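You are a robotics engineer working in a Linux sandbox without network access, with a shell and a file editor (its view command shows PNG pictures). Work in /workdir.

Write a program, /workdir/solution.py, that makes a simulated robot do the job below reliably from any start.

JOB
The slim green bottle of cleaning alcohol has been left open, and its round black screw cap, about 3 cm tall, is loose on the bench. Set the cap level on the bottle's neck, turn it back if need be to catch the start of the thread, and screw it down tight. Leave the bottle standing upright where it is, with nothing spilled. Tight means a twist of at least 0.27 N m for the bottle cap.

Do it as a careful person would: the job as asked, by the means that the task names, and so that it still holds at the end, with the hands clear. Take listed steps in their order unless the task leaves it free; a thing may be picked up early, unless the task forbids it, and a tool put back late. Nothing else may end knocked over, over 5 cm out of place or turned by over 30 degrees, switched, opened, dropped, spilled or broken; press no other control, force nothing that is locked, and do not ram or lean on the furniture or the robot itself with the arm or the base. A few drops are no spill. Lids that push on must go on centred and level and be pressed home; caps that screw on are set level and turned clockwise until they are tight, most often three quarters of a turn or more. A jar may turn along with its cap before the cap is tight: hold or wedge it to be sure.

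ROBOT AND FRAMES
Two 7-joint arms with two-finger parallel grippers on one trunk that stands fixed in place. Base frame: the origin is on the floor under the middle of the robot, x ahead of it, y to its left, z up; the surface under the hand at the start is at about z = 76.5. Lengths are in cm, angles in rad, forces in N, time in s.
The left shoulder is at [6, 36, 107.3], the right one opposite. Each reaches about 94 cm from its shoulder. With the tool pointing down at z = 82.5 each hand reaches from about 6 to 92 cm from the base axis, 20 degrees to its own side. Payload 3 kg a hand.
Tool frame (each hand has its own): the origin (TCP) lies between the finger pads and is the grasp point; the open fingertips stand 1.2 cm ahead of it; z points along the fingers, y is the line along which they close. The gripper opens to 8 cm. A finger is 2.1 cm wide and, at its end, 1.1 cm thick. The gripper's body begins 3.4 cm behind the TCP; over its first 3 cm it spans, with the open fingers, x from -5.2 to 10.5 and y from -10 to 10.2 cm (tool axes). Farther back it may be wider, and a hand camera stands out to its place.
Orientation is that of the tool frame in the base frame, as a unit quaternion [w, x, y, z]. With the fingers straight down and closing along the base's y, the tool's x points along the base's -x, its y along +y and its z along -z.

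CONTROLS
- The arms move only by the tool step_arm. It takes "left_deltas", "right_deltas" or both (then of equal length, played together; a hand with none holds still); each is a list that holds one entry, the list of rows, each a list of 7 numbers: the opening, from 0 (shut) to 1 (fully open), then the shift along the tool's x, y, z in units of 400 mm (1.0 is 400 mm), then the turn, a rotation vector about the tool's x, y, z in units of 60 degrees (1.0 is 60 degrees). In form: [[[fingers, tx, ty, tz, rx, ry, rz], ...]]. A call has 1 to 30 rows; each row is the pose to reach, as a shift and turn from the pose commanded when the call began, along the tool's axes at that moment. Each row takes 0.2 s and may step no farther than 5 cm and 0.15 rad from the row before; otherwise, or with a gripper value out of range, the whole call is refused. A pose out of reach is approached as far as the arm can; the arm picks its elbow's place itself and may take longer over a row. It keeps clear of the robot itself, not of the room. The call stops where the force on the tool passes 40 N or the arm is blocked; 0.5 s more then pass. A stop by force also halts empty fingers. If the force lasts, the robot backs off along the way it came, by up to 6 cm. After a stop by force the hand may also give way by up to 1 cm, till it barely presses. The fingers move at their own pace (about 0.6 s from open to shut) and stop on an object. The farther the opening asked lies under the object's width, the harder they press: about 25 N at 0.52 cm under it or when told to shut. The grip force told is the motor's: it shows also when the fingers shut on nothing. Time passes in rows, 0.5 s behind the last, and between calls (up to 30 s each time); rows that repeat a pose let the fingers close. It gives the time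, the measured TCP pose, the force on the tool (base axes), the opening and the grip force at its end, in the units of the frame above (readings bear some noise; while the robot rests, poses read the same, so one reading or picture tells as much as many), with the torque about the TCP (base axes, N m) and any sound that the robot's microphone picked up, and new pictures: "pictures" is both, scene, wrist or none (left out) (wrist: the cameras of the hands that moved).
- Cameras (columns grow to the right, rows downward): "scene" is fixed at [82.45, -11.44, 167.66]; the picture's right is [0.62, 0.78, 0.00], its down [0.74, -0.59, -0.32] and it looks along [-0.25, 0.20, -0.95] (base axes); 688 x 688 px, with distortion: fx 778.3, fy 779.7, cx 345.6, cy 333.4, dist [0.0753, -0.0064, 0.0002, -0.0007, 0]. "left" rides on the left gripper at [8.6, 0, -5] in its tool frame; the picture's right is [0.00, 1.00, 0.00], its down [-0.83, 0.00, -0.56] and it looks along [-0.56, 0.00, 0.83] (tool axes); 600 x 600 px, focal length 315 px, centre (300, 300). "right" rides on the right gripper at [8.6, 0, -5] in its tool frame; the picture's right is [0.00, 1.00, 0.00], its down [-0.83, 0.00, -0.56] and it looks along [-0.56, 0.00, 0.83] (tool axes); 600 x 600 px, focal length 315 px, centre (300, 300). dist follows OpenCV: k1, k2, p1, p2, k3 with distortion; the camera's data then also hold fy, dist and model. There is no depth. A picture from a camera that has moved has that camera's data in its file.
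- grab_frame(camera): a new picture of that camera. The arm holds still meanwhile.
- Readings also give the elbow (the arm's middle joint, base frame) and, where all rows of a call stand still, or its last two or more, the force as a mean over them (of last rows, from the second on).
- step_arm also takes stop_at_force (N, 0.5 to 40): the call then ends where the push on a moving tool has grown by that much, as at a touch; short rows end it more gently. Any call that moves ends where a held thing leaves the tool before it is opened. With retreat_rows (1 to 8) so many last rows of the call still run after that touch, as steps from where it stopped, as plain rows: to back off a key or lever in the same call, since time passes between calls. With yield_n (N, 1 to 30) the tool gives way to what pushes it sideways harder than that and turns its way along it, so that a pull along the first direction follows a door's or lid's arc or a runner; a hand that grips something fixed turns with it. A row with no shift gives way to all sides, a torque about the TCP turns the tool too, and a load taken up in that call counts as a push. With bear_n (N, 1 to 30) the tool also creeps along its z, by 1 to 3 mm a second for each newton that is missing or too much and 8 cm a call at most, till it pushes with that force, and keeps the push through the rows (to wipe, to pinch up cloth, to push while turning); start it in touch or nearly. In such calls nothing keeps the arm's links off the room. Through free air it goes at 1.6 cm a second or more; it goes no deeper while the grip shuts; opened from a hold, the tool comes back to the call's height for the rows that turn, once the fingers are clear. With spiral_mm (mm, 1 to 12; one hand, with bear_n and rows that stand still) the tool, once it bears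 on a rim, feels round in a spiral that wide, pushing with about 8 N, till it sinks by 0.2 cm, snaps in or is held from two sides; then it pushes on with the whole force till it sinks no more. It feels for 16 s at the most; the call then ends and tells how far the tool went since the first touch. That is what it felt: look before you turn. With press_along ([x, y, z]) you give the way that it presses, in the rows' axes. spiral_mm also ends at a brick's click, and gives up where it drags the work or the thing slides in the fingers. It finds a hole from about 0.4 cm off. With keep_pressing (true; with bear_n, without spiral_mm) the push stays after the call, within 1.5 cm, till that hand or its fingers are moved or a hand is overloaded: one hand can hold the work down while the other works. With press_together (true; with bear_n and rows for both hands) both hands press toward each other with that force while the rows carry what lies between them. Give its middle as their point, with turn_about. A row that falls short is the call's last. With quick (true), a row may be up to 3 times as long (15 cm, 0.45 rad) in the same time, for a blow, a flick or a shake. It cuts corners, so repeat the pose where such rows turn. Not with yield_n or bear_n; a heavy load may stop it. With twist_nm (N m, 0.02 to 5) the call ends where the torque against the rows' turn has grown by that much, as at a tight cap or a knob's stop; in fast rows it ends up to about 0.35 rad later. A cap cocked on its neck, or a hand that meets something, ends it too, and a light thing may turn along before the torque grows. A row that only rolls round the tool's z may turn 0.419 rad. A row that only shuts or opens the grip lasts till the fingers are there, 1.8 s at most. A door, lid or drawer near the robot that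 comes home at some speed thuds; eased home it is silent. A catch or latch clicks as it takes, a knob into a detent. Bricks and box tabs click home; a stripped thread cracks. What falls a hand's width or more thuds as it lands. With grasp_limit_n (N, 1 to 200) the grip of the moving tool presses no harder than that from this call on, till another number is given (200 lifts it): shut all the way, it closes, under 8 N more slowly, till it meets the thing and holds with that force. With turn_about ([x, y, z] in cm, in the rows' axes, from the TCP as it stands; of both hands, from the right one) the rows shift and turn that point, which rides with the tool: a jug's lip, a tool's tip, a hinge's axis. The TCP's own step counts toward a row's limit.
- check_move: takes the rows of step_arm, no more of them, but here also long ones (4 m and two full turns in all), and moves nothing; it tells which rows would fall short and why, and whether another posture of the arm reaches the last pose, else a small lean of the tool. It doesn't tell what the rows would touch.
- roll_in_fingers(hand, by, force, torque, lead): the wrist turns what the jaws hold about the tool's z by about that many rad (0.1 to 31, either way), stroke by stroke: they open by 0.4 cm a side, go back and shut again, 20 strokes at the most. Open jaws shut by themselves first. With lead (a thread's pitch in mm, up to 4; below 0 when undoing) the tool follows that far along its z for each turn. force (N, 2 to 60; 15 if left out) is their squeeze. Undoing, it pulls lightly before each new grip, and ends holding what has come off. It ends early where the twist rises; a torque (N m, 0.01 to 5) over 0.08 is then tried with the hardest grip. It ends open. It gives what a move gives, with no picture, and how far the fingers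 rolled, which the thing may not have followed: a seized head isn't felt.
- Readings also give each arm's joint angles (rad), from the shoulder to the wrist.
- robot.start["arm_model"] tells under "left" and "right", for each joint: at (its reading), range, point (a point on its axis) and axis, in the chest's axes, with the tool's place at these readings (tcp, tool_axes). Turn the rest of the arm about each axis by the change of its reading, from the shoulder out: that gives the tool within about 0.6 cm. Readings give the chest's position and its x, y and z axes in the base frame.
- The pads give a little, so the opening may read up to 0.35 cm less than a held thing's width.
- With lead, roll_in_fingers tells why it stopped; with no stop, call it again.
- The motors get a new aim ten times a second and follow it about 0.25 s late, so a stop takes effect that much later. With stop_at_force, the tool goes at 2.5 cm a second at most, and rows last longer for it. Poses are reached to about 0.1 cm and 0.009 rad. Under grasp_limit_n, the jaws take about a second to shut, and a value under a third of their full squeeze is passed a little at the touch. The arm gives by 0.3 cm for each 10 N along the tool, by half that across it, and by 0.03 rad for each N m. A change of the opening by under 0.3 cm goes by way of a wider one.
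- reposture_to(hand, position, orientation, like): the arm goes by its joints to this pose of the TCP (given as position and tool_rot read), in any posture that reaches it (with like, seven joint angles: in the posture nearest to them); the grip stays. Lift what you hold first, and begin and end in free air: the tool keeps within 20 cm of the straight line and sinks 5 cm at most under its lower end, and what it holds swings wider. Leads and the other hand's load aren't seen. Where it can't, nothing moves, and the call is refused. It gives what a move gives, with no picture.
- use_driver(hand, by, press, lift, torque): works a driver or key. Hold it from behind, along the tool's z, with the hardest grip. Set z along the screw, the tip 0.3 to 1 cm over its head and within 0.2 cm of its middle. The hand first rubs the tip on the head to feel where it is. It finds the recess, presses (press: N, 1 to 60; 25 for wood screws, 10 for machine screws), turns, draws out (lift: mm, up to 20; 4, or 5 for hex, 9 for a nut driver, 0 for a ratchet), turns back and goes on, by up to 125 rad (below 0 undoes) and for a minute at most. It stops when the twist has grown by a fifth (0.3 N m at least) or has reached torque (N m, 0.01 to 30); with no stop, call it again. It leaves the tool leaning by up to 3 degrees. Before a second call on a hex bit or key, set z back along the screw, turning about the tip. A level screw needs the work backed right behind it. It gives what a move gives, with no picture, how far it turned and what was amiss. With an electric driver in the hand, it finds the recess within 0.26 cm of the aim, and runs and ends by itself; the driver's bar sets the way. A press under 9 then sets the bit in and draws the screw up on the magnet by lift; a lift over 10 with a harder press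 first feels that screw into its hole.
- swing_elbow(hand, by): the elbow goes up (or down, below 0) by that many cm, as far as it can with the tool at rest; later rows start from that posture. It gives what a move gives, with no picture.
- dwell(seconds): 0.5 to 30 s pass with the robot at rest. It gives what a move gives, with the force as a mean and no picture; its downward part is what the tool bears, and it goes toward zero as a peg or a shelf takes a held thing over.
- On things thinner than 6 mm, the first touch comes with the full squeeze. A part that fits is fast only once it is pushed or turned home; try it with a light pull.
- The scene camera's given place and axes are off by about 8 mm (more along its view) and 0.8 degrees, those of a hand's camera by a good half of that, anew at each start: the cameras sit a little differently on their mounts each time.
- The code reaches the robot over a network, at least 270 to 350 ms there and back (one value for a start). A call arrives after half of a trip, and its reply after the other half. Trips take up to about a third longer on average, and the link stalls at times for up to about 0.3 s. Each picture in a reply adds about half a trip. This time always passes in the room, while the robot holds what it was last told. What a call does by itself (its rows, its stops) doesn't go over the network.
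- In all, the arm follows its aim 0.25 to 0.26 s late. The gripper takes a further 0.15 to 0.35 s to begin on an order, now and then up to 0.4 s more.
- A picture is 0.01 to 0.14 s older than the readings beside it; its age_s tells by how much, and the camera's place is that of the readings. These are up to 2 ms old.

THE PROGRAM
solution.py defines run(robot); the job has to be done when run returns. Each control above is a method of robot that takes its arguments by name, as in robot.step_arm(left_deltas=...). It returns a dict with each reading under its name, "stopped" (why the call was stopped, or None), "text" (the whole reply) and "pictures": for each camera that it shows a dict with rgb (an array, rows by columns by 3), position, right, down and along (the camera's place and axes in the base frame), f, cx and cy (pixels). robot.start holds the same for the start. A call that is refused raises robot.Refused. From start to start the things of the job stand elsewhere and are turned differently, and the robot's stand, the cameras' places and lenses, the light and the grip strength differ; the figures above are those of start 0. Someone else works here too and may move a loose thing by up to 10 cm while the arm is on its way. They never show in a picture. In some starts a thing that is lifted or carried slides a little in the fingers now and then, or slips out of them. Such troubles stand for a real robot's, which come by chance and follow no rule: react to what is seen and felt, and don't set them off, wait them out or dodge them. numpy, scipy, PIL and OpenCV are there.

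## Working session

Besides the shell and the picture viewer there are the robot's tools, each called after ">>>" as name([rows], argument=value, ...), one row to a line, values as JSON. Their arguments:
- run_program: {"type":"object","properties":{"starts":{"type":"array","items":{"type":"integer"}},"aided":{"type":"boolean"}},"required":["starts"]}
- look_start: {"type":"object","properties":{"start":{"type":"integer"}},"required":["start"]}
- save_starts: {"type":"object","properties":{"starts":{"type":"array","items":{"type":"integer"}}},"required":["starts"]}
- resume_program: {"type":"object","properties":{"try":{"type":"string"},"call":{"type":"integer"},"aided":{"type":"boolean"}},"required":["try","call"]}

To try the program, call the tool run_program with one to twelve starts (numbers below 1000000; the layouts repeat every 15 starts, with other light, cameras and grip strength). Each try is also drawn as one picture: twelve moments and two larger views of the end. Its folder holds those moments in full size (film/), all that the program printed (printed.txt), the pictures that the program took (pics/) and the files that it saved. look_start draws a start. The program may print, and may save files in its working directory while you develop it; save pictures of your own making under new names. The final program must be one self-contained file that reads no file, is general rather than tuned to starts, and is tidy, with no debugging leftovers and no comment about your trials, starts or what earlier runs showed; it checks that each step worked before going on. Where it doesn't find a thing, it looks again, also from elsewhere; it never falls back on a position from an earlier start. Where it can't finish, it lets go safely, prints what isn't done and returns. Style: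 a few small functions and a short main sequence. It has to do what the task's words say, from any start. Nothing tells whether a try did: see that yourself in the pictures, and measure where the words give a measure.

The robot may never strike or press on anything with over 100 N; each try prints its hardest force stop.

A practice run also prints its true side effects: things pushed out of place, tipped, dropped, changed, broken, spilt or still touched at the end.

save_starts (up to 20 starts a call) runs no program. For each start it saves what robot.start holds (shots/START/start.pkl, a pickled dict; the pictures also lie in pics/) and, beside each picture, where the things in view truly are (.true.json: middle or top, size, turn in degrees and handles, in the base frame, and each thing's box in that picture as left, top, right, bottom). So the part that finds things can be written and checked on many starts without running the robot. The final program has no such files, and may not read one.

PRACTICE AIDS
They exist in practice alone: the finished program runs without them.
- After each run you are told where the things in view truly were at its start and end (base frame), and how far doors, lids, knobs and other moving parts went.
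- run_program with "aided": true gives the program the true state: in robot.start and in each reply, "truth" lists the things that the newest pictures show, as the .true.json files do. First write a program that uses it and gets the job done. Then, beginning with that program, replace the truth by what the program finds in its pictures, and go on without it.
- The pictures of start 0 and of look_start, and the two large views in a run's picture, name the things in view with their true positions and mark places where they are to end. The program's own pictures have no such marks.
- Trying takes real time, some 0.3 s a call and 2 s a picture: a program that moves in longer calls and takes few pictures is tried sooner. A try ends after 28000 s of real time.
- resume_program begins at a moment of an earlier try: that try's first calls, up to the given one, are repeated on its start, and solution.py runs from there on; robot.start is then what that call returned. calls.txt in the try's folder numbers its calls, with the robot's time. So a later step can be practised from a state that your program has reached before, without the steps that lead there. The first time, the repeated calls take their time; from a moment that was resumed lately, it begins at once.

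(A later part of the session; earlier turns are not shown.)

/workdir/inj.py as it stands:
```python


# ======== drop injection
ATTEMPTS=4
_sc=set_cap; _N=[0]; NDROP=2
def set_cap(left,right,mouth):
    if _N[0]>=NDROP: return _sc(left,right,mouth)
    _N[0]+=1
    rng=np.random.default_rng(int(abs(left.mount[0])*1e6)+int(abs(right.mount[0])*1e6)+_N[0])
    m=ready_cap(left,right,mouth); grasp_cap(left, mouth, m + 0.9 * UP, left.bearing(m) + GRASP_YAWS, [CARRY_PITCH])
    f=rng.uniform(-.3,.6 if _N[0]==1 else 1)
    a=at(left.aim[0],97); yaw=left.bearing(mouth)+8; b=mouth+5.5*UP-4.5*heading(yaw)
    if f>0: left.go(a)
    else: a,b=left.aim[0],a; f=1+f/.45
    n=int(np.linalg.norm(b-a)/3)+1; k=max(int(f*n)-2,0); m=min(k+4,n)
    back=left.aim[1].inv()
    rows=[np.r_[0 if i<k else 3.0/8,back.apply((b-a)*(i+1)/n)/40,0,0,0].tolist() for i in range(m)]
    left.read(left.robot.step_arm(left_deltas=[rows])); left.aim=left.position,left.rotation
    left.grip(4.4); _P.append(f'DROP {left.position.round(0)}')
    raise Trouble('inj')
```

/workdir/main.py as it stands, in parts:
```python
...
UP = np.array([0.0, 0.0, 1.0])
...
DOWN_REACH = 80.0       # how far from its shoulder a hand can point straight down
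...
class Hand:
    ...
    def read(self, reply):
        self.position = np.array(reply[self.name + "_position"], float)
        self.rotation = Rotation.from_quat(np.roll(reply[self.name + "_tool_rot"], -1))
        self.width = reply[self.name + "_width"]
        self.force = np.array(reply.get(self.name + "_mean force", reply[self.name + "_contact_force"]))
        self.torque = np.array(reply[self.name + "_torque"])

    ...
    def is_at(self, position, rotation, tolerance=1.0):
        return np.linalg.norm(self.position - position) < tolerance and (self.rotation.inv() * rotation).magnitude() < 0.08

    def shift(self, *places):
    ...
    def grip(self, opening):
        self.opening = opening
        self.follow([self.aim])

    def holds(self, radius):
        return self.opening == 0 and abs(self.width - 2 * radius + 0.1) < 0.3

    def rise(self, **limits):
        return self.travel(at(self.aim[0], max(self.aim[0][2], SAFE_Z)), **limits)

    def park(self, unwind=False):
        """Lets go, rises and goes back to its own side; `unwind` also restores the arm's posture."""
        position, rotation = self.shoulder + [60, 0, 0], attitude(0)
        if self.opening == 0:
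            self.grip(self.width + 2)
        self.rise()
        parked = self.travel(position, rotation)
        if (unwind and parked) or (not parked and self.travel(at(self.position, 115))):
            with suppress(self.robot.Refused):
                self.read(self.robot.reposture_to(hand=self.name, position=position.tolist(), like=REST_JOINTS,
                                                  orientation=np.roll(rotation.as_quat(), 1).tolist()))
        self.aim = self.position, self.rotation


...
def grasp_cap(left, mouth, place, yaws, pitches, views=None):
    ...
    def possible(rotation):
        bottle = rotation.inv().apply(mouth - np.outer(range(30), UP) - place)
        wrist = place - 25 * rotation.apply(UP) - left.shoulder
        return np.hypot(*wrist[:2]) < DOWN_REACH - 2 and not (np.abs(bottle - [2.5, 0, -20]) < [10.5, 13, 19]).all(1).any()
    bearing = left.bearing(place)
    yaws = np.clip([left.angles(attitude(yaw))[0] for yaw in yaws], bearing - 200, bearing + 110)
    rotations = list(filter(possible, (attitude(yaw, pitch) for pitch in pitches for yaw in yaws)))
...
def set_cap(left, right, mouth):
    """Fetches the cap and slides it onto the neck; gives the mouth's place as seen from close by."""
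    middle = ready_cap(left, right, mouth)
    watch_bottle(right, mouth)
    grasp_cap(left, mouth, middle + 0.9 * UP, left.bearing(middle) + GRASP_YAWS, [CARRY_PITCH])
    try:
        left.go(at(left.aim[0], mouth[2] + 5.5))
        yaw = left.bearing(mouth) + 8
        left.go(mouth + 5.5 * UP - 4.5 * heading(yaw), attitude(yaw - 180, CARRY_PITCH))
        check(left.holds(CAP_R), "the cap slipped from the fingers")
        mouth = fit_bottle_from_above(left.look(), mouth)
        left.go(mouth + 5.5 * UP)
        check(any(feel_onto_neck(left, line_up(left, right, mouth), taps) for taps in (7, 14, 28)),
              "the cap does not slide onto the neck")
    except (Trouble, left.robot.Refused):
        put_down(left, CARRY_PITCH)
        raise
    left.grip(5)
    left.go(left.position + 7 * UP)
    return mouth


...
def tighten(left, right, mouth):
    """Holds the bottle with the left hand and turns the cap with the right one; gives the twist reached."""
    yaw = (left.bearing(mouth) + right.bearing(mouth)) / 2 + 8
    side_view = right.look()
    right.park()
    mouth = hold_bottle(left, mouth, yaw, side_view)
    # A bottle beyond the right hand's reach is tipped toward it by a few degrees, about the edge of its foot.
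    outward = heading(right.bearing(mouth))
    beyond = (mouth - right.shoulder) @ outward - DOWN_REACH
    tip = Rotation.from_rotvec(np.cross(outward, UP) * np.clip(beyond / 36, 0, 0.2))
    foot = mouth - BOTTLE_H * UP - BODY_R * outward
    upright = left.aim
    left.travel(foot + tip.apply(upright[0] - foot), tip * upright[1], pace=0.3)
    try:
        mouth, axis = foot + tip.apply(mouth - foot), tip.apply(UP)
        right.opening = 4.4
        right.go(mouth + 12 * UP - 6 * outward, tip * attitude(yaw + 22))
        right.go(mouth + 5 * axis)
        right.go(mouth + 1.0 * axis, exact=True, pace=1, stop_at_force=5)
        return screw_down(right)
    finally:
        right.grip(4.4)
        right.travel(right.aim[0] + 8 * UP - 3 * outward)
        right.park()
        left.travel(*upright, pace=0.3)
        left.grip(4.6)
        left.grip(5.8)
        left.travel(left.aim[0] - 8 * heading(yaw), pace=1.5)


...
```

```bash
cd /workdir && cp main.py main_v6.py && python - <<'EOF'
s=open('main.py').read()
def rep(a,b):
    global s
    assert s.count(a)==1,(s.count(a),a)
    s=s.replace(a,b)
rep('''    def holds(self, radius):''','''    def let_go(self):
        """Opens shut fingers in small steps, so that a light thing does not follow one of them."""
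        if self.opening == 0:
            for opening in self.width + np.array([-0.2, 0.15, 0.5, 1.8]):
                self.grip(max(opening, 0))

    def holds(self, radius):''')
rep('''        if self.opening == 0:
            self.grip(self.width + 2)
        self.rise()
''','''        self.let_go()
        self.rise()
''')
rep('''    left.grip(5)
''','''    left.let_go()
''')
rep('''        left.grip(4.6)
        left.grip(5.8)
''','''        left.let_go()
''')
rep('''        return np.linalg.norm(self.position - position) < tolerance and (self.rotation.inv() * rotation).magnitude() < 0.08
''','''        turn = (self.rotation.inv() * rotation).magnitude()
        return np.linalg.norm(self.position - position) < tolerance and turn < 0.08
''')
rep('''        bottle = rotation.inv().apply(mouth - np.outer(range(30), UP) - place)
        wrist = place - 25 * rotation.apply(UP) - left.shoulder
        return np.hypot(*wrist[:2]) < DOWN_REACH - 2 and not (np.abs(bottle - [2.5, 0, -20]) < [10.5, 13, 19]).all(1).any()
''','''        bottle = rotation.inv().apply(mouth - np.outer(range(30), UP) - place)
        meets_hand = (np.abs(bottle - [2.5, 0, -20]) < [10.5, 13, 19]).all(1).any()
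        wrist = place - 25 * rotation.apply(UP) - left.shoulder
        return np.hypot(*wrist[:2]) < DOWN_REACH - 2 and not meets_hand
''')
open('main.py','w').write(s)
EOF
sed -n '/the steps of the job/,$p' main.py
```

```text
# ---------------------------------------------------------------- the steps of the job

def survey(hand, spot, angles):
    """Views from over a spot, at changing heights; the yaws count from the arm's own direction.

    When a spot is surveyed again, the views also tell what is new there since the first time.
    """
    views, yaw, hand.opening = [], hand.bearing(spot), 8
    for count, (turn, pitch) in enumerate(angles):
        hand.go(at(spot - 4 * heading(yaw), 99 if count % 2 else 108), attitude(yaw + turn, pitch))
        views.append(hand.look())
    if not hand.mount.any():
        calibrate(views[-1], views[:-1])
    for view, first in zip(views, hand.first_views.get(spot, [])):
        view.maps["new"] = view.maps["dark"] - overlay(view, first)[0]
    hand.first_views.setdefault(spot, views)
    hand.views = views
    return views


def find_bottle(right):
    """Roughly where the bottle's mouth is."""
    for spot in ((72, -10, 0), (66, 4, 0), (66, -28, 0)):
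        views = survey(right, spot, [(-50, 0), (0, 18), (60, 0), (15, -15), (0, -15)])
        guess = candidates(views, "green", BENCH_Z + np.array([5, 7, 9, 11]), [0, 180], 1.5, 2.6, 0.15)[0]
        mouth, quality = fit_bottle(views, at(guess, BENCH_Z + BOTTLE_H))
        if quality > 0.7:
            return at(mouth, BENCH_Z + BOTTLE_H)
    raise Trouble("the bottle is not to be seen")


def watch_bottle(right, mouth):
    """Brings the right hand's camera down beside the neck; gives the mouth and whether the cap is on it."""
    yaw = right.bearing(mouth) + 31
    right.go(at(mouth - 12 * heading(yaw), 101), attitude(yaw + 5, 10))
    right.go(at(mouth - 15 * heading(yaw), 99), attitude(yaw, 45))
    right.go(mouth - 15 * heading(yaw) - 2.5 * UP, stop_at_force=5)
    views, ways = [right.look()], np.array([heading(yaw + 90), UP])
    fits = [(*fit_bottle(views, mouth, capped, ways), capped) for capped in (False, True)]
    mouth, quality, capped = max(fits, key=lambda fit: fit[1] - abs(fit[0][2] - mouth[2]) / 2)
    check(quality > 1.0, "the bottle is no longer where it was")
    return mouth, capped


def spot_cap(views, colour, count, share, sharpness):
    """The first of a few likely places at which at least `share` of the cap's outline shows as an edge."""
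    if colour in views[0].maps:
        for guess in candidates(views, colour, [BENCH_Z, BENCH_Z + 1], range(0, 360, 30), 0.9, 2.4, 0.5)[:count]:
            middle, axis = fit_cap(views, guess, colour)
            if np.median(np.quantile(cap_edges(views, middle, axis, 1.3, colour), 1 - share, axis=1)) > sharpness:
                return middle, axis, views


def find_cap(left, right):
    """The middle of the loose cap, its axis and the views that show it.

    A cap that has fallen or was moved shows as something new, even right beside other dark things.
    """
    for spot in ((66, 18, 0), (68, -2, 0), (64, 36, 0)):
        survey(left, spot, [(0, 0), (-60, 0), (-120, 0), (GRASP_YAW, -35), (GRASP_YAW, -35)])
        found = (spot_cap(left.views, "dark", 5, 0.85, 1.0) or spot_cap(left.views, "new", 2, 0.4, 0.7)
                 or spot_cap(right.views, "new", 2, 0.4, 0.7))
        if found:
            return found
    raise Trouble("the cap is not to be seen")


def hover(left, place, rotation):
    """Brings the open fingers over the place; tells whether nothing was in the way."""
    left.opening = 4.4
    if not left.is_at(place, rotation, tolerance=8):
        left.rise()
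        left.go(at(place, SAFE_Z), rotation)
    return left.travel(place + 5 * UP, rotation, stop_at_force=3)


def closed_end(left, middle, axis):
    """Looks at one end of the cap from close by; gives the direction of the closed end."""
    if axis[2]:
        rotation = attitude(left.bearing(middle) + GRASP_YAW, CARRY_PITCH)
    else:
        axis = axis * np.copysign(1, axis @ heading(left.bearing(middle) + 120))
        rotation = attitude(yaw_of(-axis))
    check(hover(left, middle + UP, rotation), "there is no room over the cap")
    view = left.look()
    check(np.median(cap_edges([view], middle, axis, 5)) > 0.7, "the cap is no longer where it was")
    return -axis if is_open(view, middle, axis) else axis


def grasp_cap(left, mouth, place, yaws, pitches, views=None):
    """Tries the attitudes that are within reach and clear of the bottle; given views, those with most room first."""
    def possible(rotation):
        bottle = rotation.inv().apply(mouth - np.outer(range(30), UP) - place)
        meets_hand = (np.abs(bottle - [2.5, 0, -20]) < [10.5, 13, 19]).all(1).any()
        wrist = place - 25 * rotation.apply(UP) - left.shoulder
        return np.hypot(*wrist[:2]) < DOWN_REACH - 2 and not meets_hand
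    bearing = left.bearing(place)
    yaws = np.clip([left.angles(attitude(yaw))[0] for yaw in yaws], bearing - 200, bearing + 110)
    rotations = list(filter(possible, (attitude(yaw, pitch) for pitch in pitches for yaw in yaws)))
    if views:
        rotations.sort(key=lambda rotation: clutter(views, place, rotation) // 15)
    for rotation in rotations[:8]:
        if hover(left, place, rotation):
            left.travel(place, pace=0.3, stop_at_force=2)
        if left.position[2] < place[2] + 0.45:
            left.aim = left.position, left.rotation
            left.shift(at(place, left.position[2]))
            left.grip(0)
            return check(left.width > 2, "the fingers missed the cap")
    raise Trouble("there is no room to grasp the cap")


def put_down(left, pitch):
    """Sets the cap, if it is still held, where it was first seen. A cap that is caught is let go at once."""
    rotation = attitude(left.bearing(left.cap_home) + GRASP_YAW, pitch)
    if left.width > 1 and left.rise(stop_at_force=2) and left.travel(at(left.cap_home, SAFE_Z), rotation):
        left.travel(left.cap_home + 4 * UP)
        left.travel(left.cap_home, pace=0.25, stop_at_force=2)
    left.park(unwind=True)


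def ready_cap(left, right, mouth):
    """Sees to it that the cap stands on its open end; gives its middle.

    A cap that has strayed is carried back, and one that lies or stands on its head is tipped over.
    """
    for _ in range(5):
        middle, axis, views = find_cap(left, right)
        left.cap_home = middle if left.cap_home is None else left.cap_home
        around = left.bearing(middle) + GRASP_YAWS
        if np.linalg.norm(middle - left.cap_home) > 3:
            yaws = np.r_[around, around + 180] if axis[2] else yaw_of(axis) + np.array([0, 180, 90, 270])
            grasp_cap(left, mouth, middle + (1.7 if axis[2] else 0.7) * UP, yaws, [-5, -25], views)
            put_down(left, left.angles(left.rotation)[1])
            continue
        axis = closed_end(left, middle, axis)
        if axis[2] > 0:
            return middle
        yaws = around if axis[2] else [yaw_of(-axis)]
        grasp_cap(left, mouth, at(middle + 0.5 * axis, middle[2] + 0.7), yaws, [15])
        put_down(left, -52)
    raise Trouble("the cap does not come to stand")


def line_up(left, right, mouth):
    """Levels the held cap over the bottle; gives the hand's place at which the cap meets the mouth.

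    Cap and neck are measured in one and the same picture, so that the camera's errors cancel.
    """
    ahead = unit(np.cross(left.rotation.apply([0, 1, 0]), UP))
    slant = 0
    for _ in range(4):
        left.go(mouth + 4 * UP, left.aim[1] * Rotation.from_euler("y", slant, degrees=True), exact=True)
        view = right.look()
        end, slant = fit_held_cap(view, left, ahead)
        if abs(slant) < 3:
            neck, quality = fit_bottle([view], mouth, ways=np.array([ahead, UP]))
            check(quality > 0.9, "the bottle is no longer where it was")
            return left.position + neck - end
    raise Trouble("the cap does not get level")


def feel_onto_neck(left, over_rim, taps):
    """Touches down on a widening spiral round `over_rim`; tells whether the cap slid onto the neck."""
    left.go(over_rim + 0.4 * UP)
    for count in range(taps):
        spot = over_rim + 0.04 * np.sqrt(count) * heading(137.5 * count)
        left.shift(spot + 0.3 * UP, spot + 0.3 * UP, spot - 0.2 * UP)
        while left.force[2] < 2 and spot[2] - left.aim[0][2] < 2:
            left.shift(left.aim[0] - 0.25 * UP)
        check(left.holds(CAP_R), "the cap slipped from the fingers")
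        if left.force[2] >= 2 and spot[2] - left.position[2] > 0.9:
            return True
        over_rim = at(over_rim, max(over_rim[2], left.position[2]))
        left.go(at(spot, over_rim[2] + 0.3))
    return False


def set_cap(left, right, mouth):
    """Fetches the cap and slides it onto the neck; gives the mouth's place as seen from close by."""
    middle = ready_cap(left, right, mouth)
    watch_bottle(right, mouth)
    grasp_cap(left, mouth, middle + 0.9 * UP, left.bearing(middle) + GRASP_YAWS, [CARRY_PITCH])
    try:
        left.go(at(left.aim[0], mouth[2] + 5.5))
        yaw = left.bearing(mouth) + 8
        left.go(mouth + 5.5 * UP - 4.5 * heading(yaw), attitude(yaw - 180, CARRY_PITCH))
        check(left.holds(CAP_R), "the cap slipped from the fingers")
        mouth = fit_bottle_from_above(left.look(), mouth)
        left.go(mouth + 5.5 * UP)
        check(any(feel_onto_neck(left, line_up(left, right, mouth), taps) for taps in (7, 14, 28)),
              "the cap does not slide onto the neck")
    except (Trouble, left.robot.Refused):
        put_down(left, CARRY_PITCH)
        raise
    left.let_go()
    left.go(left.position + 7 * UP)
    return mouth


def hold_bottle(left, mouth, yaw, side_view):
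    """Takes the bottle below its shoulder with a level hand; gives the mouth's place once it is held."""
    back = -heading(yaw)
    left.opening = 5.8
    left.go(at(mouth + 11 * back, 100), attitude(yaw - 180, -50))
    left.go(mouth + 11 * back + 4 * UP, attitude(yaw - 180, -90))
    left.go(mouth + 7 * back - 4.9 * UP)
    view = left.look()
    seen, quality = fit_bottle([view, side_view], mouth, capped=True)
    check(quality > 1.5 and np.linalg.norm(seen - mouth) < 0.6, "the capped bottle is not where it was")
    left.go(seen - 4.9 * UP, exact=True, pace=1)
    left.grip(0)
    check(left.holds(BODY_R + 0.05), "the fingers missed the bottle")
    return at(left.position, seen[2])


def turn_step(right, degrees, sink):
    """Turns clockwise about the tool's axis while sinking along it; gives the twist that resists."""
    position, rotation = right.aim
    axis = rotation.apply(UP)
    poses = [(position + part * sink * axis, rotation * Rotation.from_euler("z", part * degrees, degrees=True))
             for part in (1 / 3, 2 / 3, 1, 1)]
    check(right.follow(poses), "the right hand was stopped")
    return -right.torque @ axis


def turn_cap(right, degrees, limit):
    """Turns the cap stroke by stroke, by `degrees` at most; gives the twist if that has reached `limit`."""
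    turned, twists = 0, [0] * 6
    position, rotation = right.aim
    while turned < abs(degrees):
        right.grip(0)
        check(right.holds(CAP_R), "the fingers missed the cap")
        stroke, twist = 0, None
        while stroke < STROKE - 2 and not twist:
            step = 3 if twists[-1] > 0.1 else 10
            twists.append(turn_step(right, np.copysign(step, degrees), step * LEAD / 360 + (0 if stroke else 0.05)))
            stroke += step
            # A twist that stays just under the limit means that the bottle turns in the other hand.
            if np.mean(twists[-2:]) > limit or np.mean(twists[-6:]) > 0.82 * limit:
                twist = np.mean(twists[-2:])
        turned += stroke
        right.grip(3.8)
        right.travel(position, rotation)
        if twist:
            return twist


def screw_down(right):
    """Screws the cap tight. A cap that resists too soon is turned back to the start of the thread first."""
    if turn_cap(right, 140, 0.15):
        turn_step(right, STROKE, 0)
        turn_cap(right, -400, np.inf)
        turn_step(right, -STROKE, 0)
    twist = turn_cap(right, 700, TWIST)
    check(twist, "the cap does not get tight")
    return twist


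def tighten(left, right, mouth):
    """Holds the bottle with the left hand and turns the cap with the right one; gives the twist reached."""
    yaw = (left.bearing(mouth) + right.bearing(mouth)) / 2 + 8
    side_view = right.look()
    right.park()
    mouth = hold_bottle(left, mouth, yaw, side_view)
    # A bottle beyond the right hand's reach is tipped toward it by a few degrees, about the edge of its foot.
    outward = heading(right.bearing(mouth))
    beyond = (mouth - right.shoulder) @ outward - DOWN_REACH
    tip = Rotation.from_rotvec(np.cross(outward, UP) * np.clip(beyond / 36, 0, 0.2))
    foot = mouth - BOTTLE_H * UP - BODY_R * outward
    upright = left.aim
    left.travel(foot + tip.apply(upright[0] - foot), tip * upright[1], pace=0.3)
    try:
        mouth, axis = foot + tip.apply(mouth - foot), tip.apply(UP)
        right.opening = 4.4
        right.go(mouth + 12 * UP - 6 * outward, tip * attitude(yaw + 22))
        right.go(mouth + 5 * axis)
        right.go(mouth + 1.0 * axis, exact=True, pace=1, stop_at_force=5)
        return screw_down(right)
    finally:
        right.grip(4.4)
        right.travel(right.aim[0] + 8 * UP - 3 * outward)
        right.park()
        left.travel(*upright, pace=0.3)
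        left.let_go()
        left.travel(left.aim[0] - 8 * heading(yaw), pace=1.5)


def do_job(left, right):
    mouth, capped = watch_bottle(right, find_bottle(right))
    if not capped:
        right.park()
        mouth = set_cap(left, right, mouth)
    twist = tighten(left, right, mouth)
    quality = fit_bottle([left.look()], mouth, capped=True)[1]
    left.park()
    check(quality > 1.2, "the bottle does not stand upright with its cap on")
    print(f"The cap is on and tight, with a twist of {twist:.2f} N m.")


def run(robot):
    left, right = Hand(robot, "left"), Hand(robot, "right")
    left.park()
    for _ in range(ATTEMPTS):
        try:
            return do_job(left, right)
        except (Trouble, robot.Refused) as trouble:
            print(f"Trouble: {trouble}.")
            right.park(unwind=True)
            left.park(unwind=True)
    print("Not done: the cap is not screwed on tight.")
```

```bash
cd /workdir; ls; wc -l main.py tail.py inj.py; cat main.py
```

```text
__pycache__
cal.py
cal2.py
cal3.py
cov.py
head.py
head2.py
hov.py
inj.py
inj2.py
inj3.py
lib.py
main.py
main_v1.py
main_v2.py
main_v3.py
main_v4.py
main_v5.py
main_v6.py
mont.py
off.py
ov.py
ov2.py
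pics
runs
shots
solution.py
start0
t1.py
t10.py
t11.py
t12.py
t13.py
t2.py
t3.py
t4.py
t5.py
t6.py
t7.py
t8.py
t9.py
tail.py
v
vis.py
x1.py
x2.py
x3.py
x4.py
  673 main.py
   76 tail.py
   20 inj.py
  769 total
"""Sets the loose screw cap on the green bottle and screws it tight.

The left hand brings the cap while the right one watches from the side. Then the left hand
holds the bottle and the right one turns the cap. Lengths are in cm, angles in degrees.
"""
from contextlib import suppress
from itertools import product

import cv2
import numpy as np
from scipy.ndimage import map_coordinates, maximum_filter
from scipy.optimize import least_squares, minimize
from scipy.spatial.transform import Rotation

UP = np.array([0.0, 0.0, 1.0])
BENCH_Z = 76.5
LOWEST_Z = BENCH_Z - 1.7
CAP_R, CAP_H = 1.25, 3.0
BODY_R, NECK_R, BOTTLE_H = 2.0, 0.84, 15.0
CARRY_PITCH = -35       # a leaning left hand reaches both the cap and the bottle
GRASP_YAW = -150        # counted from the arm's direction; keeps the leaning wrist bent
GRASP_YAWS = GRASP_YAW + np.array([0, 30, -30, 60, 90, 120])
SAFE_Z = 99.0           # hands travel and turn at this height
DOWN_REACH = 80.0       # how far from its shoulder a hand can point straight down
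STROKE = 50             # the turn that the right hand has room for beside the left one
LEAD = 0.4              # how far the cap sinks in a full turn
TWIST = 0.37            # N m; tight is 0.27
REST_JOINTS = [0, 0.2, 0, 1.9, 0, 1.1, 0]   # rad; elbow up, hand down, 60 cm before the shoulder
ATTEMPTS = 6


class Trouble(Exception):
    """A step did not work."""


def check(condition, otherwise):
    if not condition:
        raise Trouble(otherwise)


def unit(vectors):
    return vectors / np.linalg.norm(vectors, axis=-1, keepdims=True)


def heading(yaw):
    return np.array([np.cos(np.radians(yaw)), np.sin(np.radians(yaw)), 0.0])


def yaw_of(vector):
    return np.degrees(np.arctan2(vector[1], vector[0]))


def at(point, z):
    return np.array([point[0], point[1], z])


def attitude(yaw, pitch=0.0, roll=0.0):
    """Fingers down with the camera on the side away from `yaw`; `pitch` swings them toward `yaw`."""
    return Rotation.from_euler("ZXY", [yaw, roll, 180 - pitch], degrees=True)


# ---------------------------------------------------------------- seeing

class View:
    """A picture and its camera. `mount`, a shift and a turn, is shared by all views of a camera."""

    def __init__(self, picture, mount):
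        self.mount = mount
        self.place = np.array(picture["position"], float)
        self.axes = np.array([picture["right"], picture["down"], picture["along"]], float).T
        self.lens = np.array([[picture["f"], 0, picture["cx"] - 0.5],
                              [0, picture.get("fy", picture["f"]), picture["cy"] - 0.5], [0, 0, 1]])
        rgb = np.ascontiguousarray(picture["rgb"], np.uint8)
        if picture.get("dist") is not None:
            rgb = cv2.undistort(rgb, self.lens, np.array(picture["dist"], float))
        light = np.log(cv2.GaussianBlur(rgb.astype(np.float32), (0, 0), 0.7) + 12)
        self.maps = {"dark": -light.mean(2), "green": light @ np.float32([-0.75, 1, -0.25])}

    def pose(self):
        return self.place + self.axes @ self.mount[:3], self.axes @ cv2.Rodrigues(self.mount[3:])[0]

    def project(self, points):
        place, axes = self.pose()
        seen = (points - place) @ axes @ self.lens.T
        return seen[..., :2] / np.maximum(seen[..., 2:], 1e-3)

    def rays(self, pixels):
        return unit(np.c_[pixels, np.ones(len(pixels))] @ np.linalg.inv(self.lens).T @ self.pose()[1].T)

    def bench_to_pixels(self):
        place, axes = self.pose()
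        return self.lens @ axes.T @ np.c_[np.eye(3)[:, :2], BENCH_Z * UP - place]

    def sample(self, colour, pixels):
        return map_coordinates(self.maps[colour], [pixels[..., 1], pixels[..., 0]], order=1, cval=np.nan)


def texture(dark):
    return np.clip(128 + 110 * (dark - cv2.GaussianBlur(dark, (0, 0), 8)), 0, 255).astype(np.uint8)


def overlay(view, other):
    """The other view's darkness, warped so that the bench lies as it does in `view`, and that warp."""
    warp = other.bench_to_pixels() @ np.linalg.inv(view.bench_to_pixels())
    dark = other.maps["dark"]
    return cv2.warpPerspective(dark, warp, dark.shape[::-1], borderMode=cv2.BORDER_REPLICATE,
                               flags=cv2.INTER_CUBIC | cv2.WARP_INVERSE_MAP), warp


def track(first, other, corners):
    """Where the corners of the first view lie in another, and which of them were found."""
    warped, warp = overlay(first, other)
    a, b = texture(first.maps["dark"]), texture(warped)
    there, found, error = cv2.calcOpticalFlowPyrLK(a, b, corners, None, winSize=(15, 15))
    back = cv2.calcOpticalFlowPyrLK(b, a, there, None, winSize=(15, 15))[0]
    pixels = cv2.perspectiveTransform(there, warp)[:, 0]
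    good = ((found > 0) & (error < 25) & (np.linalg.norm(back - corners, axis=2) < 0.5))[:, 0]
    clear_of_fingers = (pixels > 10).all(1) & (pixels < np.array(a.shape[::-1]) * [0.98, 0.64]).all(1)
    return pixels, good & clear_of_fingers


def calibrate(first, others):
    """Finds how a hand's camera sits on its mount, from bench points seen in several views."""
    above_fingers = texture(first.maps["dark"])[:int(0.64 * len(first.maps["dark"]))]
    corners = cv2.goodFeaturesToTrack(above_fingers, 600, 0.02, 7)
    check(corners is not None, "the camera shows nothing")
    pixels, good = map(np.array, zip(*(track(first, view, corners) for view in others)))
    good &= good.sum(0) >= 2
    spread = np.array([1, 1, 1, 0.02, 0.02, 0.02])

    def misses(mount):
        first.mount[:] = mount
        origin, rays = first.pose()[0], first.rays(corners[:, 0])
        sights = np.array([view.rays(found) for view, found in zip(others, pixels)])
        a = np.cross(sights, rays) * good[..., None]
        b = np.cross(sights, [[view.pose()[0] - origin] for view in others])
        points = origin + rays * ((a * b).sum((0, 2)) / ((a * a).sum((0, 2)) + 1e-9))[:, None]
        miss = np.array([view.project(points) for view in others]) - pixels
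        return np.r_[miss[good].ravel(), mount / spread]

    for tolerance in (3.0, 0.5):
        fit = least_squares(misses, first.mount.copy(), loss="cauchy", f_scale=tolerance, x_scale=spread)
        first.mount[:] = fit.x
    if good.sum() < 60 or np.median(np.abs(fit.fun)) > 1:
        first.mount[:] = 0
        raise Trouble("the views of one camera do not agree")


def candidates(views, colour, heights, angles, inner, outer, limit):
    """Places on the bench, best first, with more colour at radius `inner` than at `outer` in all views."""
    grid = np.stack(np.meshgrid(np.arange(38, 98, 0.5), np.arange(-50, 50, 0.5), heights, indexing="ij"), -1)
    votes = np.zeros(grid.shape[:3])
    for view in views:
        sight = grid - view.pose()[0]
        side = unit(np.cross(sight, UP))
        rise = unit(np.cross(side, sight))
        for angle in np.radians(angles):
            way = np.cos(angle) * side + np.sin(angle) * rise
            inside, outside = (view.sample(colour, view.project(grid + r * way)) for r in (inner, outer))
            votes += np.clip(np.nan_to_num(inside - outside), -limit, limit)
    votes = votes.mean(2)
    peaks = votes == maximum_filter(votes, 7)
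    return grid.mean(2)[peaks][np.argsort(-votes[peaks])]


def ring(axis, radius, count=48):
    angles = np.linspace(0, 2 * np.pi, count, endpoint=False)
    return radius * np.c_[np.cos(angles), np.sin(angles)] @ np.linalg.svd(axis[None])[2][1:]


def edges(view, colour, end, axis, radius, length, reach, whole=True):
    """How sharply the colour ends, all round the outline of a cylinder that runs from `end` along `axis`.

    `reach` is the edge's half width in pixels. Unless the cylinder is `whole`, its far end is left out.
    """
    rim = end + ring(axis, radius)
    hull = cv2.convexHull(view.project(np.r_[rim, rim + length * axis]).astype(np.float32))[:, 0]
    hull = np.r_[hull, hull[:1]]
    way = np.r_[0, np.cumsum(np.linalg.norm(np.diff(hull, axis=0), axis=1))]
    points = np.transpose([np.interp(np.linspace(0, way[-1], 64, endpoint=False), way, c) for c in hull.T])
    outward = unit((np.roll(points, -1, 0) - np.roll(points, 1, 0))[:, ::-1] * [1, -1] + 1e-9)
    inside, outside = view.sample(colour, np.array([points - reach * outward, points + reach * outward]))
    steps = np.arcsinh(np.nan_to_num(inside - outside) / (0.05 if colour == "green" else 0.2))
    return steps if whole else steps[outward @ unit(view.project(end + axis) - view.project(end)) < 0.4]


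def climb(score, starts, steps):
    """Maximises score(x, reach) from the best of the starts, first on broad edges and then on sharp ones."""
    x = np.array(max(starts, key=lambda start: score(np.array(start), 3.0)), float)
    for reach, size in ((3.0, 1.0), (1.3, 0.2)):
        options = dict(initial_simplex=np.r_[[x], x + size * np.diag(steps)], xatol=0.005, fatol=1, maxfev=300)
        fit = minimize(lambda x: -score(x, reach), x, method="Nelder-Mead", options=options)
        x = fit.x
    return x, -fit.fun


def fit_bottle(views, guess, capped=False, ways=np.eye(3)):
    """The middle of the bottle's mouth, sought along `ways` (the last one is up), and how well it fits."""
    def score(x, reach):
        mouth = guess + x @ ways
        top = ("dark", mouth - 1.4 * UP, UP, CAP_R, CAP_H) if capped else ("green", mouth, -UP, NECK_R, 1.8)
        return np.mean([edges(view, "green", mouth - 4.5 * UP, -UP, BODY_R, 5, reach) + edges(view, *top, reach)
                        for view in views])
    starts = product(*[np.arange(-1.5, 1.6, 0.5)] * (len(ways) - 1), np.arange(-1, 1.1, 0.25))
    x, quality = climb(score, starts, [0.4] * len(ways))
    return guess + x @ ways, quality


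def fit_bottle_from_above(view, mouth):
    """The bottle's mouth once more, from the green disc that its shoulder makes."""
    def score(x, reach):
        return edges(view, "green", at(x, mouth[2] - 4.3), -UP, x[2], 0.5, reach).mean()
    x, quality = climb(score, [(*mouth[:2], BODY_R)], [0.3, 0.3, 0.1])
    check(quality > 1.0 and abs(x[2] - BODY_R) < 0.25, "the bottle is no longer where it was")
    return at(x, mouth[2])


def cap_edges(views, middle, axis, reach, colour="dark"):
    """The cap's edges in each view. An edge of something "new" has to be the edge of something dark too."""
    return np.array([np.min([edges(view, name, middle - CAP_H / 2 * axis, axis, CAP_R, CAP_H, reach)
                             for name in {"dark", colour}], 0) for view in views])


def fit_cap(views, guess, colour):
    """The middle and the axis of a standing or lying cap near the guess."""
    def fit(axis_at):
        def score(x, reach):
            steps = cap_edges(views, x[:3], axis_at(x[3]), reach, colour)
            return np.sinh(steps).clip(0, 3.5).mean() - max(LOWEST_Z + CAP_R - x[2], 0)
        spread = np.random.default_rng(0).uniform(-1, 1, (120, 4)) * [0.7, 0.7, 1, 90]
        x, quality = climb(score, np.r_[guess, 0] + spread, [0.4, 0.4, 0.4, 15])
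        return x[:3], axis_at(x[3]), quality
    return max(fit(lambda yaw: UP), fit(heading), key=lambda found: found[2])[:2]


def clutter(views, place, rotation):
    """How many spots are not free where the open fingers would be; a spot is free if any view looks through it."""
    def colours(spots):
        return np.array([[view.sample(name, view.project(spots)) for view in views] for name in ("dark", "green")])
    fingers = np.array(list(product(np.arange(-1.2, 1.3, 0.3), np.arange(1.7, 3.4, 0.3), np.arange(-2, 1.3, 0.4))))
    bench = np.nanmedian(colours(place + ring(UP, 3.5)), (1, 2), keepdims=True)
    unlike = np.abs(colours(place + rotation.apply(np.r_[fingers, fingers * [1, -1, 1]])) - bench)
    return int((~(unlike[0] + 3 * unlike[1] < 0.4)).all(0).sum())


def fit_held_cap(view, hand, ahead):
    """The middle of the held cap's open end, and the pitch by which the cap is out of level."""
    def place(x):
        return hand.position + x[0] * ahead - x[1] * UP, unit(UP + x[2] * ahead)

    def score(x, reach):
        return edges(view, "dark", *place(x), CAP_R, 1.2, reach, whole=False).mean()
    starts = [(a, b, 0) for a in np.arange(-1.2, 1.3, 0.2) for b in np.arange(1.2, 3.5, 0.2)]
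    x, quality = climb(score, starts, [0.2, 0.2, 0.1])
    check(quality > 1.0, "the held cap is not to be seen")
    return place(x)[0], -np.degrees(np.arctan(x[2]))


def is_open(view, middle, axis):
    """Whether the end of the cap that `axis` points to shows a hole inside its rim."""
    x = climb(lambda x, reach: cap_edges([view], at(x, middle[2]), axis, reach).mean(), [middle[:2]], [0.1, 0.1])[0]
    end = at(x, middle[2]) + CAP_H / 2 * axis
    hole, rim = (view.sample("dark", view.project(end + ring(axis, radius))) for radius in (0.6, 1.05))
    return np.median(hole - rim) > 0.17


# ---------------------------------------------------------------- moving

class Hand:
    """One arm. `aim` is the pose last commanded, which in contact lies beyond the measured one."""

    def __init__(self, robot, name):
        self.robot, self.name = robot, name
        self.side = 1 if name == "left" else -1
        self.shoulder = np.array([6.0, 36.0 * self.side, 107.3])
        self.mount, self.first_views, self.views, self.cap_home = np.zeros(6), {}, [], None
        self.read(robot.start)
        self.aim, self.opening = (self.position, self.rotation), self.width

    def read(self, reply):
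        self.position = np.array(reply[self.name + "_position"], float)
        self.rotation = Rotation.from_quat(np.roll(reply[self.name + "_tool_rot"], -1))
        self.width = reply[self.name + "_width"]
        self.force = np.array(reply.get(self.name + "_mean force", reply[self.name + "_contact_force"]))
        self.torque = np.array(reply[self.name + "_torque"])

    def look(self):
        return View(self.robot.grab_frame(camera=self.name)["pictures"][self.name], self.mount)

    def bearing(self, point):
        return yaw_of(point - self.shoulder)

    def angles(self, rotation):
        """Yaw, pitch and roll, with the yaw inside the wrist's range."""
        yaw, roll, tip = rotation.as_euler("ZXY", degrees=True)
        lowest = -180 - 60 * self.side
        return np.array([(yaw - lowest) % 360 + lowest, 180 - tip % 360, roll])

    def follow(self, poses, **limits):
        """Plays one row for each pose; tells whether the hand got to the last one."""
        start, back = self.aim[0], self.aim[1].inv()
        rows = [np.r_[min(self.opening / 8, 1), back.apply(position - start) / 40,
                      (back * rotation).as_rotvec(degrees=True) / 60].tolist() for position, rotation in poses]
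< truncated lines 357-401 >
...FE_Z)), **limits)

    def park(self, unwind=False):
        """Lets go, rises and goes back to its own side; `unwind` also restores the arm's posture."""
        position, rotation = self.shoulder + [60, 0, 0], attitude(0)
        self.let_go()
        self.rise()
        parked = self.travel(position, rotation)
        if (unwind and parked) or (not parked and self.travel(at(self.position, 115))):
            with suppress(self.robot.Refused):
                self.read(self.robot.reposture_to(hand=self.name, position=position.tolist(), like=REST_JOINTS,
                                                  orientation=np.roll(rotation.as_quat(), 1).tolist()))
        self.aim = self.position, self.rotation


# ---------------------------------------------------------------- the steps of the job

def survey(hand, spot, angles):
    """Views from over a spot, at changing heights; the yaws count from the arm's own direction.

    When a spot is surveyed again, the views also tell what is new there since the first time.
    """
    views, yaw, hand.opening = [], hand.bearing(spot), 8
    for count, (turn, pitch) in enumerate(angles):
        hand.go(at(spot - 4 * heading(yaw), 99 if count % 2 else 108), attitude(yaw + turn, pitch))
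        views.append(hand.look())
    if not hand.mount.any():
        calibrate(views[-1], views[:-1])
    for view, first in zip(views, hand.first_views.get(spot, [])):
        view.maps["new"] = view.maps["dark"] - overlay(view, first)[0]
    hand.first_views.setdefault(spot, views)
    hand.views = views
    return views


def find_bottle(right):
    """Roughly where the bottle's mouth is."""
    for spot in ((72, -10, 0), (66, 4, 0), (66, -28, 0)):
        views = survey(right, spot, [(-50, 0), (0, 18), (60, 0), (15, -15), (0, -15)])
        guess = candidates(views, "green", BENCH_Z + np.array([5, 7, 9, 11]), [0, 180], 1.5, 2.6, 0.15)[0]
        mouth, quality = fit_bottle(views, at(guess, BENCH_Z + BOTTLE_H))
        if quality > 0.7:
            return at(mouth, BENCH_Z + BOTTLE_H)
    raise Trouble("the bottle is not to be seen")


def watch_bottle(right, mouth):
    """Brings the right hand's camera down beside the neck; gives the mouth and whether the cap is on it."""
    yaw = right.bearing(mouth) + 31
    right.go(at(mouth - 12 * heading(yaw), 101), attitude(yaw + 5, 10))
    right.go(at(mouth - 15 * heading(yaw), 99), attitude(yaw, 45))
    right.go(mouth - 15 * heading(yaw) - 2.5 * UP, stop_at_force=5)
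    views, ways = [right.look()], np.array([heading(yaw + 90), UP])
    fits = [(*fit_bottle(views, mouth, capped, ways), capped) for capped in (False, True)]
    mouth, quality, capped = max(fits, key=lambda fit: fit[1] - abs(fit[0][2] - mouth[2]) / 2)
    check(quality > 1.0, "the bottle is no longer where it was")
    return mouth, capped


def spot_cap(views, colour, count, share, sharpness):
    """The first of a few likely places at which at least `share` of the cap's outline shows as an edge."""
    if colour in views[0].maps:
        for guess in candidates(views, colour, [BENCH_Z, BENCH_Z + 1], range(0, 360, 30), 0.9, 2.4, 0.5)[:count]:
            middle, axis = fit_cap(views, guess, colour)
            if np.median(np.quantile(cap_edges(views, middle, axis, 1.3, colour), 1 - share, axis=1)) > sharpness:
                return middle, axis, views


def find_cap(left, right):
    """The middle of the loose cap, its axis and the views that show it.

    A cap that has fallen or was moved shows as something new, even right beside other dark things.
    """
    for spot in ((66, 18, 0), (68, -2, 0), (64, 36, 0)):
        survey(left, spot, [(0, 0), (-60, 0), (-120, 0), (GRASP_YAW, -35), (GRASP_YAW, -35)])
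        found = (spot_cap(left.views, "dark", 5, 0.85, 1.0) or spot_cap(left.views, "new", 2, 0.4, 0.7)
                 or spot_cap(right.views, "new", 2, 0.4, 0.7))
        if found:
            return found
    raise Trouble("the cap is not to be seen")


def hover(left, place, rotation):
    """Brings the open fingers over the place; tells whether nothing was in the way."""
    left.opening = 4.4
    if not left.is_at(place, rotation, tolerance=8):
        left.rise()
        left.go(at(place, SAFE_Z), rotation)
    return left.travel(place + 5 * UP, rotation, stop_at_force=3)


def closed_end(left, middle, axis):
    """Looks at one end of the cap from close by; gives the direction of the closed end."""
    if axis[2]:
        rotation = attitude(left.bearing(middle) + GRASP_YAW, CARRY_PITCH)
    else:
        axis = axis * np.copysign(1, axis @ heading(left.bearing(middle) + 120))
        rotation = attitude(yaw_of(-axis))
    check(hover(left, middle + UP, rotation), "there is no room over the cap")
    view = left.look()
    check(np.median(cap_edges([view], middle, axis, 5)) > 0.7, "the cap is no longer where it was")
    return -axis if is_open(view, middle, axis) else axis


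def grasp_cap(left, mouth, place, yaws, pitches, views=None):
    """Tries the attitudes that are within reach and clear of the bottle; given views, those with most room first."""
    def possible(rotation):
        bottle = rotation.inv().apply(mouth - np.outer(range(30), UP) - place)
        meets_hand = (np.abs(bottle - [2.5, 0, -20]) < [10.5, 13, 19]).all(1).any()
        wrist = place - 25 * rotation.apply(UP) - left.shoulder
        return np.hypot(*wrist[:2]) < DOWN_REACH - 2 and not meets_hand
    bearing = left.bearing(place)
    yaws = np.clip([left.angles(attitude(yaw))[0] for yaw in yaws], bearing - 200, bearing + 110)
    rotations = list(filter(possible, (attitude(yaw, pitch) for pitch in pitches for yaw in yaws)))
    if views:
        rotations.sort(key=lambda rotation: clutter(views, place, rotation) // 15)
    for rotation in rotations[:8]:
        if hover(left, place, rotation):
            left.travel(place, pace=0.3, stop_at_force=2)
        if left.position[2] < place[2] + 0.45:
            left.aim = left.position, left.rotation
            left.shift(at(place, left.position[2]))
            left.grip(0)
            return check(left.width > 2, "the fingers missed the cap")
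    raise Trouble("there is no room to grasp the cap")


def put_down(left, pitch):
    """Sets the cap, if it is still held, where it was first seen. A cap that is caught is let go at once."""
    rotation = attitude(left.bearing(left.cap_home) + GRASP_YAW, pitch)
    if left.width > 1 and left.rise(stop_at_force=2) and left.travel(at(left.cap_home, SAFE_Z), rotation):
        left.travel(left.cap_home + 4 * UP)
        left.travel(left.cap_home, pace=0.25, stop_at_force=2)
    left.park(unwind=True)


def ready_cap(left, right, mouth):
    """Sees to it that the cap stands on its open end; gives its middle.

    A cap that has strayed is carried back, and one that lies or stands on its head is tipped over.
    """
    for _ in range(5):
        middle, axis, views = find_cap(left, right)
        left.cap_home = middle if left.cap_home is None else left.cap_home
        around = left.bearing(middle) + GRASP_YAWS
        if np.linalg.norm(middle - left.cap_home) > 3:
            yaws = np.r_[around, around + 180] if axis[2] else yaw_of(axis) + np.array([0, 180, 90, 270])
            grasp_cap(left, mouth, middle + (1.7 if axis[2] else 0.7) * UP, yaws, [-5, -25], views)
            put_down(left, left.angles(left.rotation)[1])
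            continue
        axis = closed_end(left, middle, axis)
        if axis[2] > 0:
            return middle
        yaws = around if axis[2] else [yaw_of(-axis)]
        grasp_cap(left, mouth, at(middle + 0.5 * axis, middle[2] + 0.7), yaws, [15])
        put_down(left, -52)
    raise Trouble("the cap does not come to stand")


def line_up(left, right, mouth):
    """Levels the held cap over the bottle; gives the hand's place at which the cap meets the mouth.

    Cap and neck are measured in one and the same picture, so that the camera's errors cancel.
    """
    ahead = unit(np.cross(left.rotation.apply([0, 1, 0]), UP))
    slant = 0
    for _ in range(4):
        left.go(mouth + 4 * UP, left.aim[1] * Rotation.from_euler("y", slant, degrees=True), exact=True)
        view = right.look()
        end, slant = fit_held_cap(view, left, ahead)
        if abs(slant) < 3:
            neck, quality = fit_bottle([view], mouth, ways=np.array([ahead, UP]))
            check(quality > 0.9, "the bottle is no longer where it was")
            return left.position + neck - end
    raise Trouble("the cap does not get level")


def feel_onto_neck(left, over_rim, taps):
    """Touches down on a widening spiral round `over_rim`; tells whether the cap slid onto the neck."""
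    left.go(over_rim + 0.4 * UP)
    for count in range(taps):
        spot = over_rim + 0.04 * np.sqrt(count) * heading(137.5 * count)
        left.shift(spot + 0.3 * UP, spot + 0.3 * UP, spot - 0.2 * UP)
        while left.force[2] < 2 and spot[2] - left.aim[0][2] < 2:
            left.shift(left.aim[0] - 0.25 * UP)
        check(left.holds(CAP_R), "the cap slipped from the fingers")
        if left.force[2] >= 2 and spot[2] - left.position[2] > 0.9:
            return True
        over_rim = at(over_rim, max(over_rim[2], left.position[2]))
        left.go(at(spot, over_rim[2] + 0.3))
    return False


def set_cap(left, right, mouth):
    """Fetches the cap and slides it onto the neck; gives the mouth's place as seen from close by."""
    middle = ready_cap(left, right, mouth)
    watch_bottle(right, mouth)
    grasp_cap(left, mouth, middle + 0.9 * UP, left.bearing(middle) + GRASP_YAWS, [CARRY_PITCH])
    try:
        left.go(at(left.aim[0], mouth[2] + 5.5))
        yaw = left.bearing(mouth) + 8
        left.go(mouth + 5.5 * UP - 4.5 * heading(yaw), attitude(yaw - 180, CARRY_PITCH))
        check(left.holds(CAP_R), "the cap slipped from the fingers")
        mouth = fit_bottle_from_above(left.look(), mouth)
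        left.go(mouth + 5.5 * UP)
        check(any(feel_onto_neck(left, line_up(left, right, mouth), taps) for taps in (7, 14, 28)),
              "the cap does not slide onto the neck")
    except (Trouble, left.robot.Refused):
        put_down(left, CARRY_PITCH)
        raise
    left.let_go()
    left.go(left.position + 7 * UP)
    return mouth


def hold_bottle(left, mouth, yaw, side_view):
    """Takes the bottle below its shoulder with a level hand; gives the mouth's place once it is held."""
    back = -heading(yaw)
    left.opening = 5.8
    left.go(at(mouth + 11 * back, 100), attitude(yaw - 180, -50))
    left.go(mouth + 11 * back + 4 * UP, attitude(yaw - 180, -90))
    left.go(mouth + 7 * back - 4.9 * UP)
    view = left.look()
    seen, quality = fit_bottle([view, side_view], mouth, capped=True)
    check(quality > 1.5 and np.linalg.norm(seen - mouth) < 0.6, "the capped bottle is not where it was")
    left.go(seen - 4.9 * UP, exact=True, pace=1)
    left.grip(0)
    check(left.holds(BODY_R + 0.05), "the fingers missed the bottle")
    return at(left.position, seen[2])


def turn_step(right, degrees, sink):
    """Turns clockwise about the tool's axis while sinking along it; gives the twist that resists."""
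    position, rotation = right.aim
    axis = rotation.apply(UP)
    poses = [(position + part * sink * axis, rotation * Rotation.from_euler("z", part * degrees, degrees=True))
             for part in (1 / 3, 2 / 3, 1, 1)]
    check(right.follow(poses), "the right hand was stopped")
    return -right.torque @ axis


def turn_cap(right, degrees, limit):
    """Turns the cap stroke by stroke, by `degrees` at most; gives the twist if that has reached `limit`."""
    turned, twists = 0, [0] * 6
    position, rotation = right.aim
    while turned < abs(degrees):
        right.grip(0)
        check(right.holds(CAP_R), "the fingers missed the cap")
        stroke, twist = 0, None
        while stroke < STROKE - 2 and not twist:
            step = 3 if twists[-1] > 0.1 else 10
            twists.append(turn_step(right, np.copysign(step, degrees), step * LEAD / 360 + (0 if stroke else 0.05)))
            stroke += step
            # A twist that stays just under the limit means that the bottle turns in the other hand.
            if np.mean(twists[-2:]) > limit or np.mean(twists[-6:]) > 0.82 * limit:
                twist = np.mean(twists[-2:])
        turned += stroke
        right.grip(3.8)
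        right.travel(position, rotation)
        if twist:
            return twist


def screw_down(right):
    """Screws the cap tight. A cap that resists too soon is turned back to the start of the thread first."""
    if turn_cap(right, 140, 0.15):
        turn_step(right, STROKE, 0)
        turn_cap(right, -400, np.inf)
        turn_step(right, -STROKE, 0)
    twist = turn_cap(right, 700, TWIST)
    check(twist, "the cap does not get tight")
    return twist


def tighten(left, right, mouth):
    """Holds the bottle with the left hand and turns the cap with the right one; gives the twist reached."""
    yaw = (left.bearing(mouth) + right.bearing(mouth)) / 2 + 8
    side_view = right.look()
    right.park()
    mouth = hold_bottle(left, mouth, yaw, side_view)
    # A bottle beyond the right hand's reach is tipped toward it by a few degrees, about the edge of its foot.
    outward = heading(right.bearing(mouth))
    beyond = (mouth - right.shoulder) @ outward - DOWN_REACH
    tip = Rotation.from_rotvec(np.cross(outward, UP) * np.clip(beyond / 36, 0, 0.2))
    foot = mouth - BOTTLE_H * UP - BODY_R * outward
    upright = left.aim
    left.travel(foot + tip.apply(upright[0] - foot), tip * upright[1], pace=0.3)
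    try:
        mouth, axis = foot + tip.apply(mouth - foot), tip.apply(UP)
        right.opening = 4.4
        right.go(mouth + 12 * UP - 6 * outward, tip * attitude(yaw + 22))
        right.go(mouth + 5 * axis)
        right.go(mouth + 1.0 * axis, exact=True, pace=1, stop_at_force=5)
        return screw_down(right)
    finally:
        right.grip(4.4)
        right.travel(right.aim[0] + 8 * UP - 3 * outward)
        right.park()
        left.travel(*upright, pace=0.3)
        left.let_go()
        left.travel(left.aim[0] - 8 * heading(yaw), pace=1.5)


def do_job(left, right):
    mouth, capped = watch_bottle(right, find_bottle(right))
    if not capped:
        right.park()
        mouth = set_cap(left, right, mouth)
    twist = tighten(left, right, mouth)
    quality = fit_bottle([left.look()], mouth, capped=True)[1]
    left.park()
    check(quality > 1.2, "the bottle does not stand upright with its cap on")
    print(f"The cap is on and tight, with a twist of {twist:.2f} N m.")


def run(robot):
    left, right = Hand(robot, "left"), Hand(robot, "right")
    left.park()
    for _ in range(ATTEMPTS):
        try:
            return do_job(left, right)
        except (Trouble, robot.Refused) as trouble:
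            print(f"Trouble: {trouble}.")
            right.park(unwind=True)
            left.park(unwind=True)
    print("Not done: the cap is not screwed on tight.")
```

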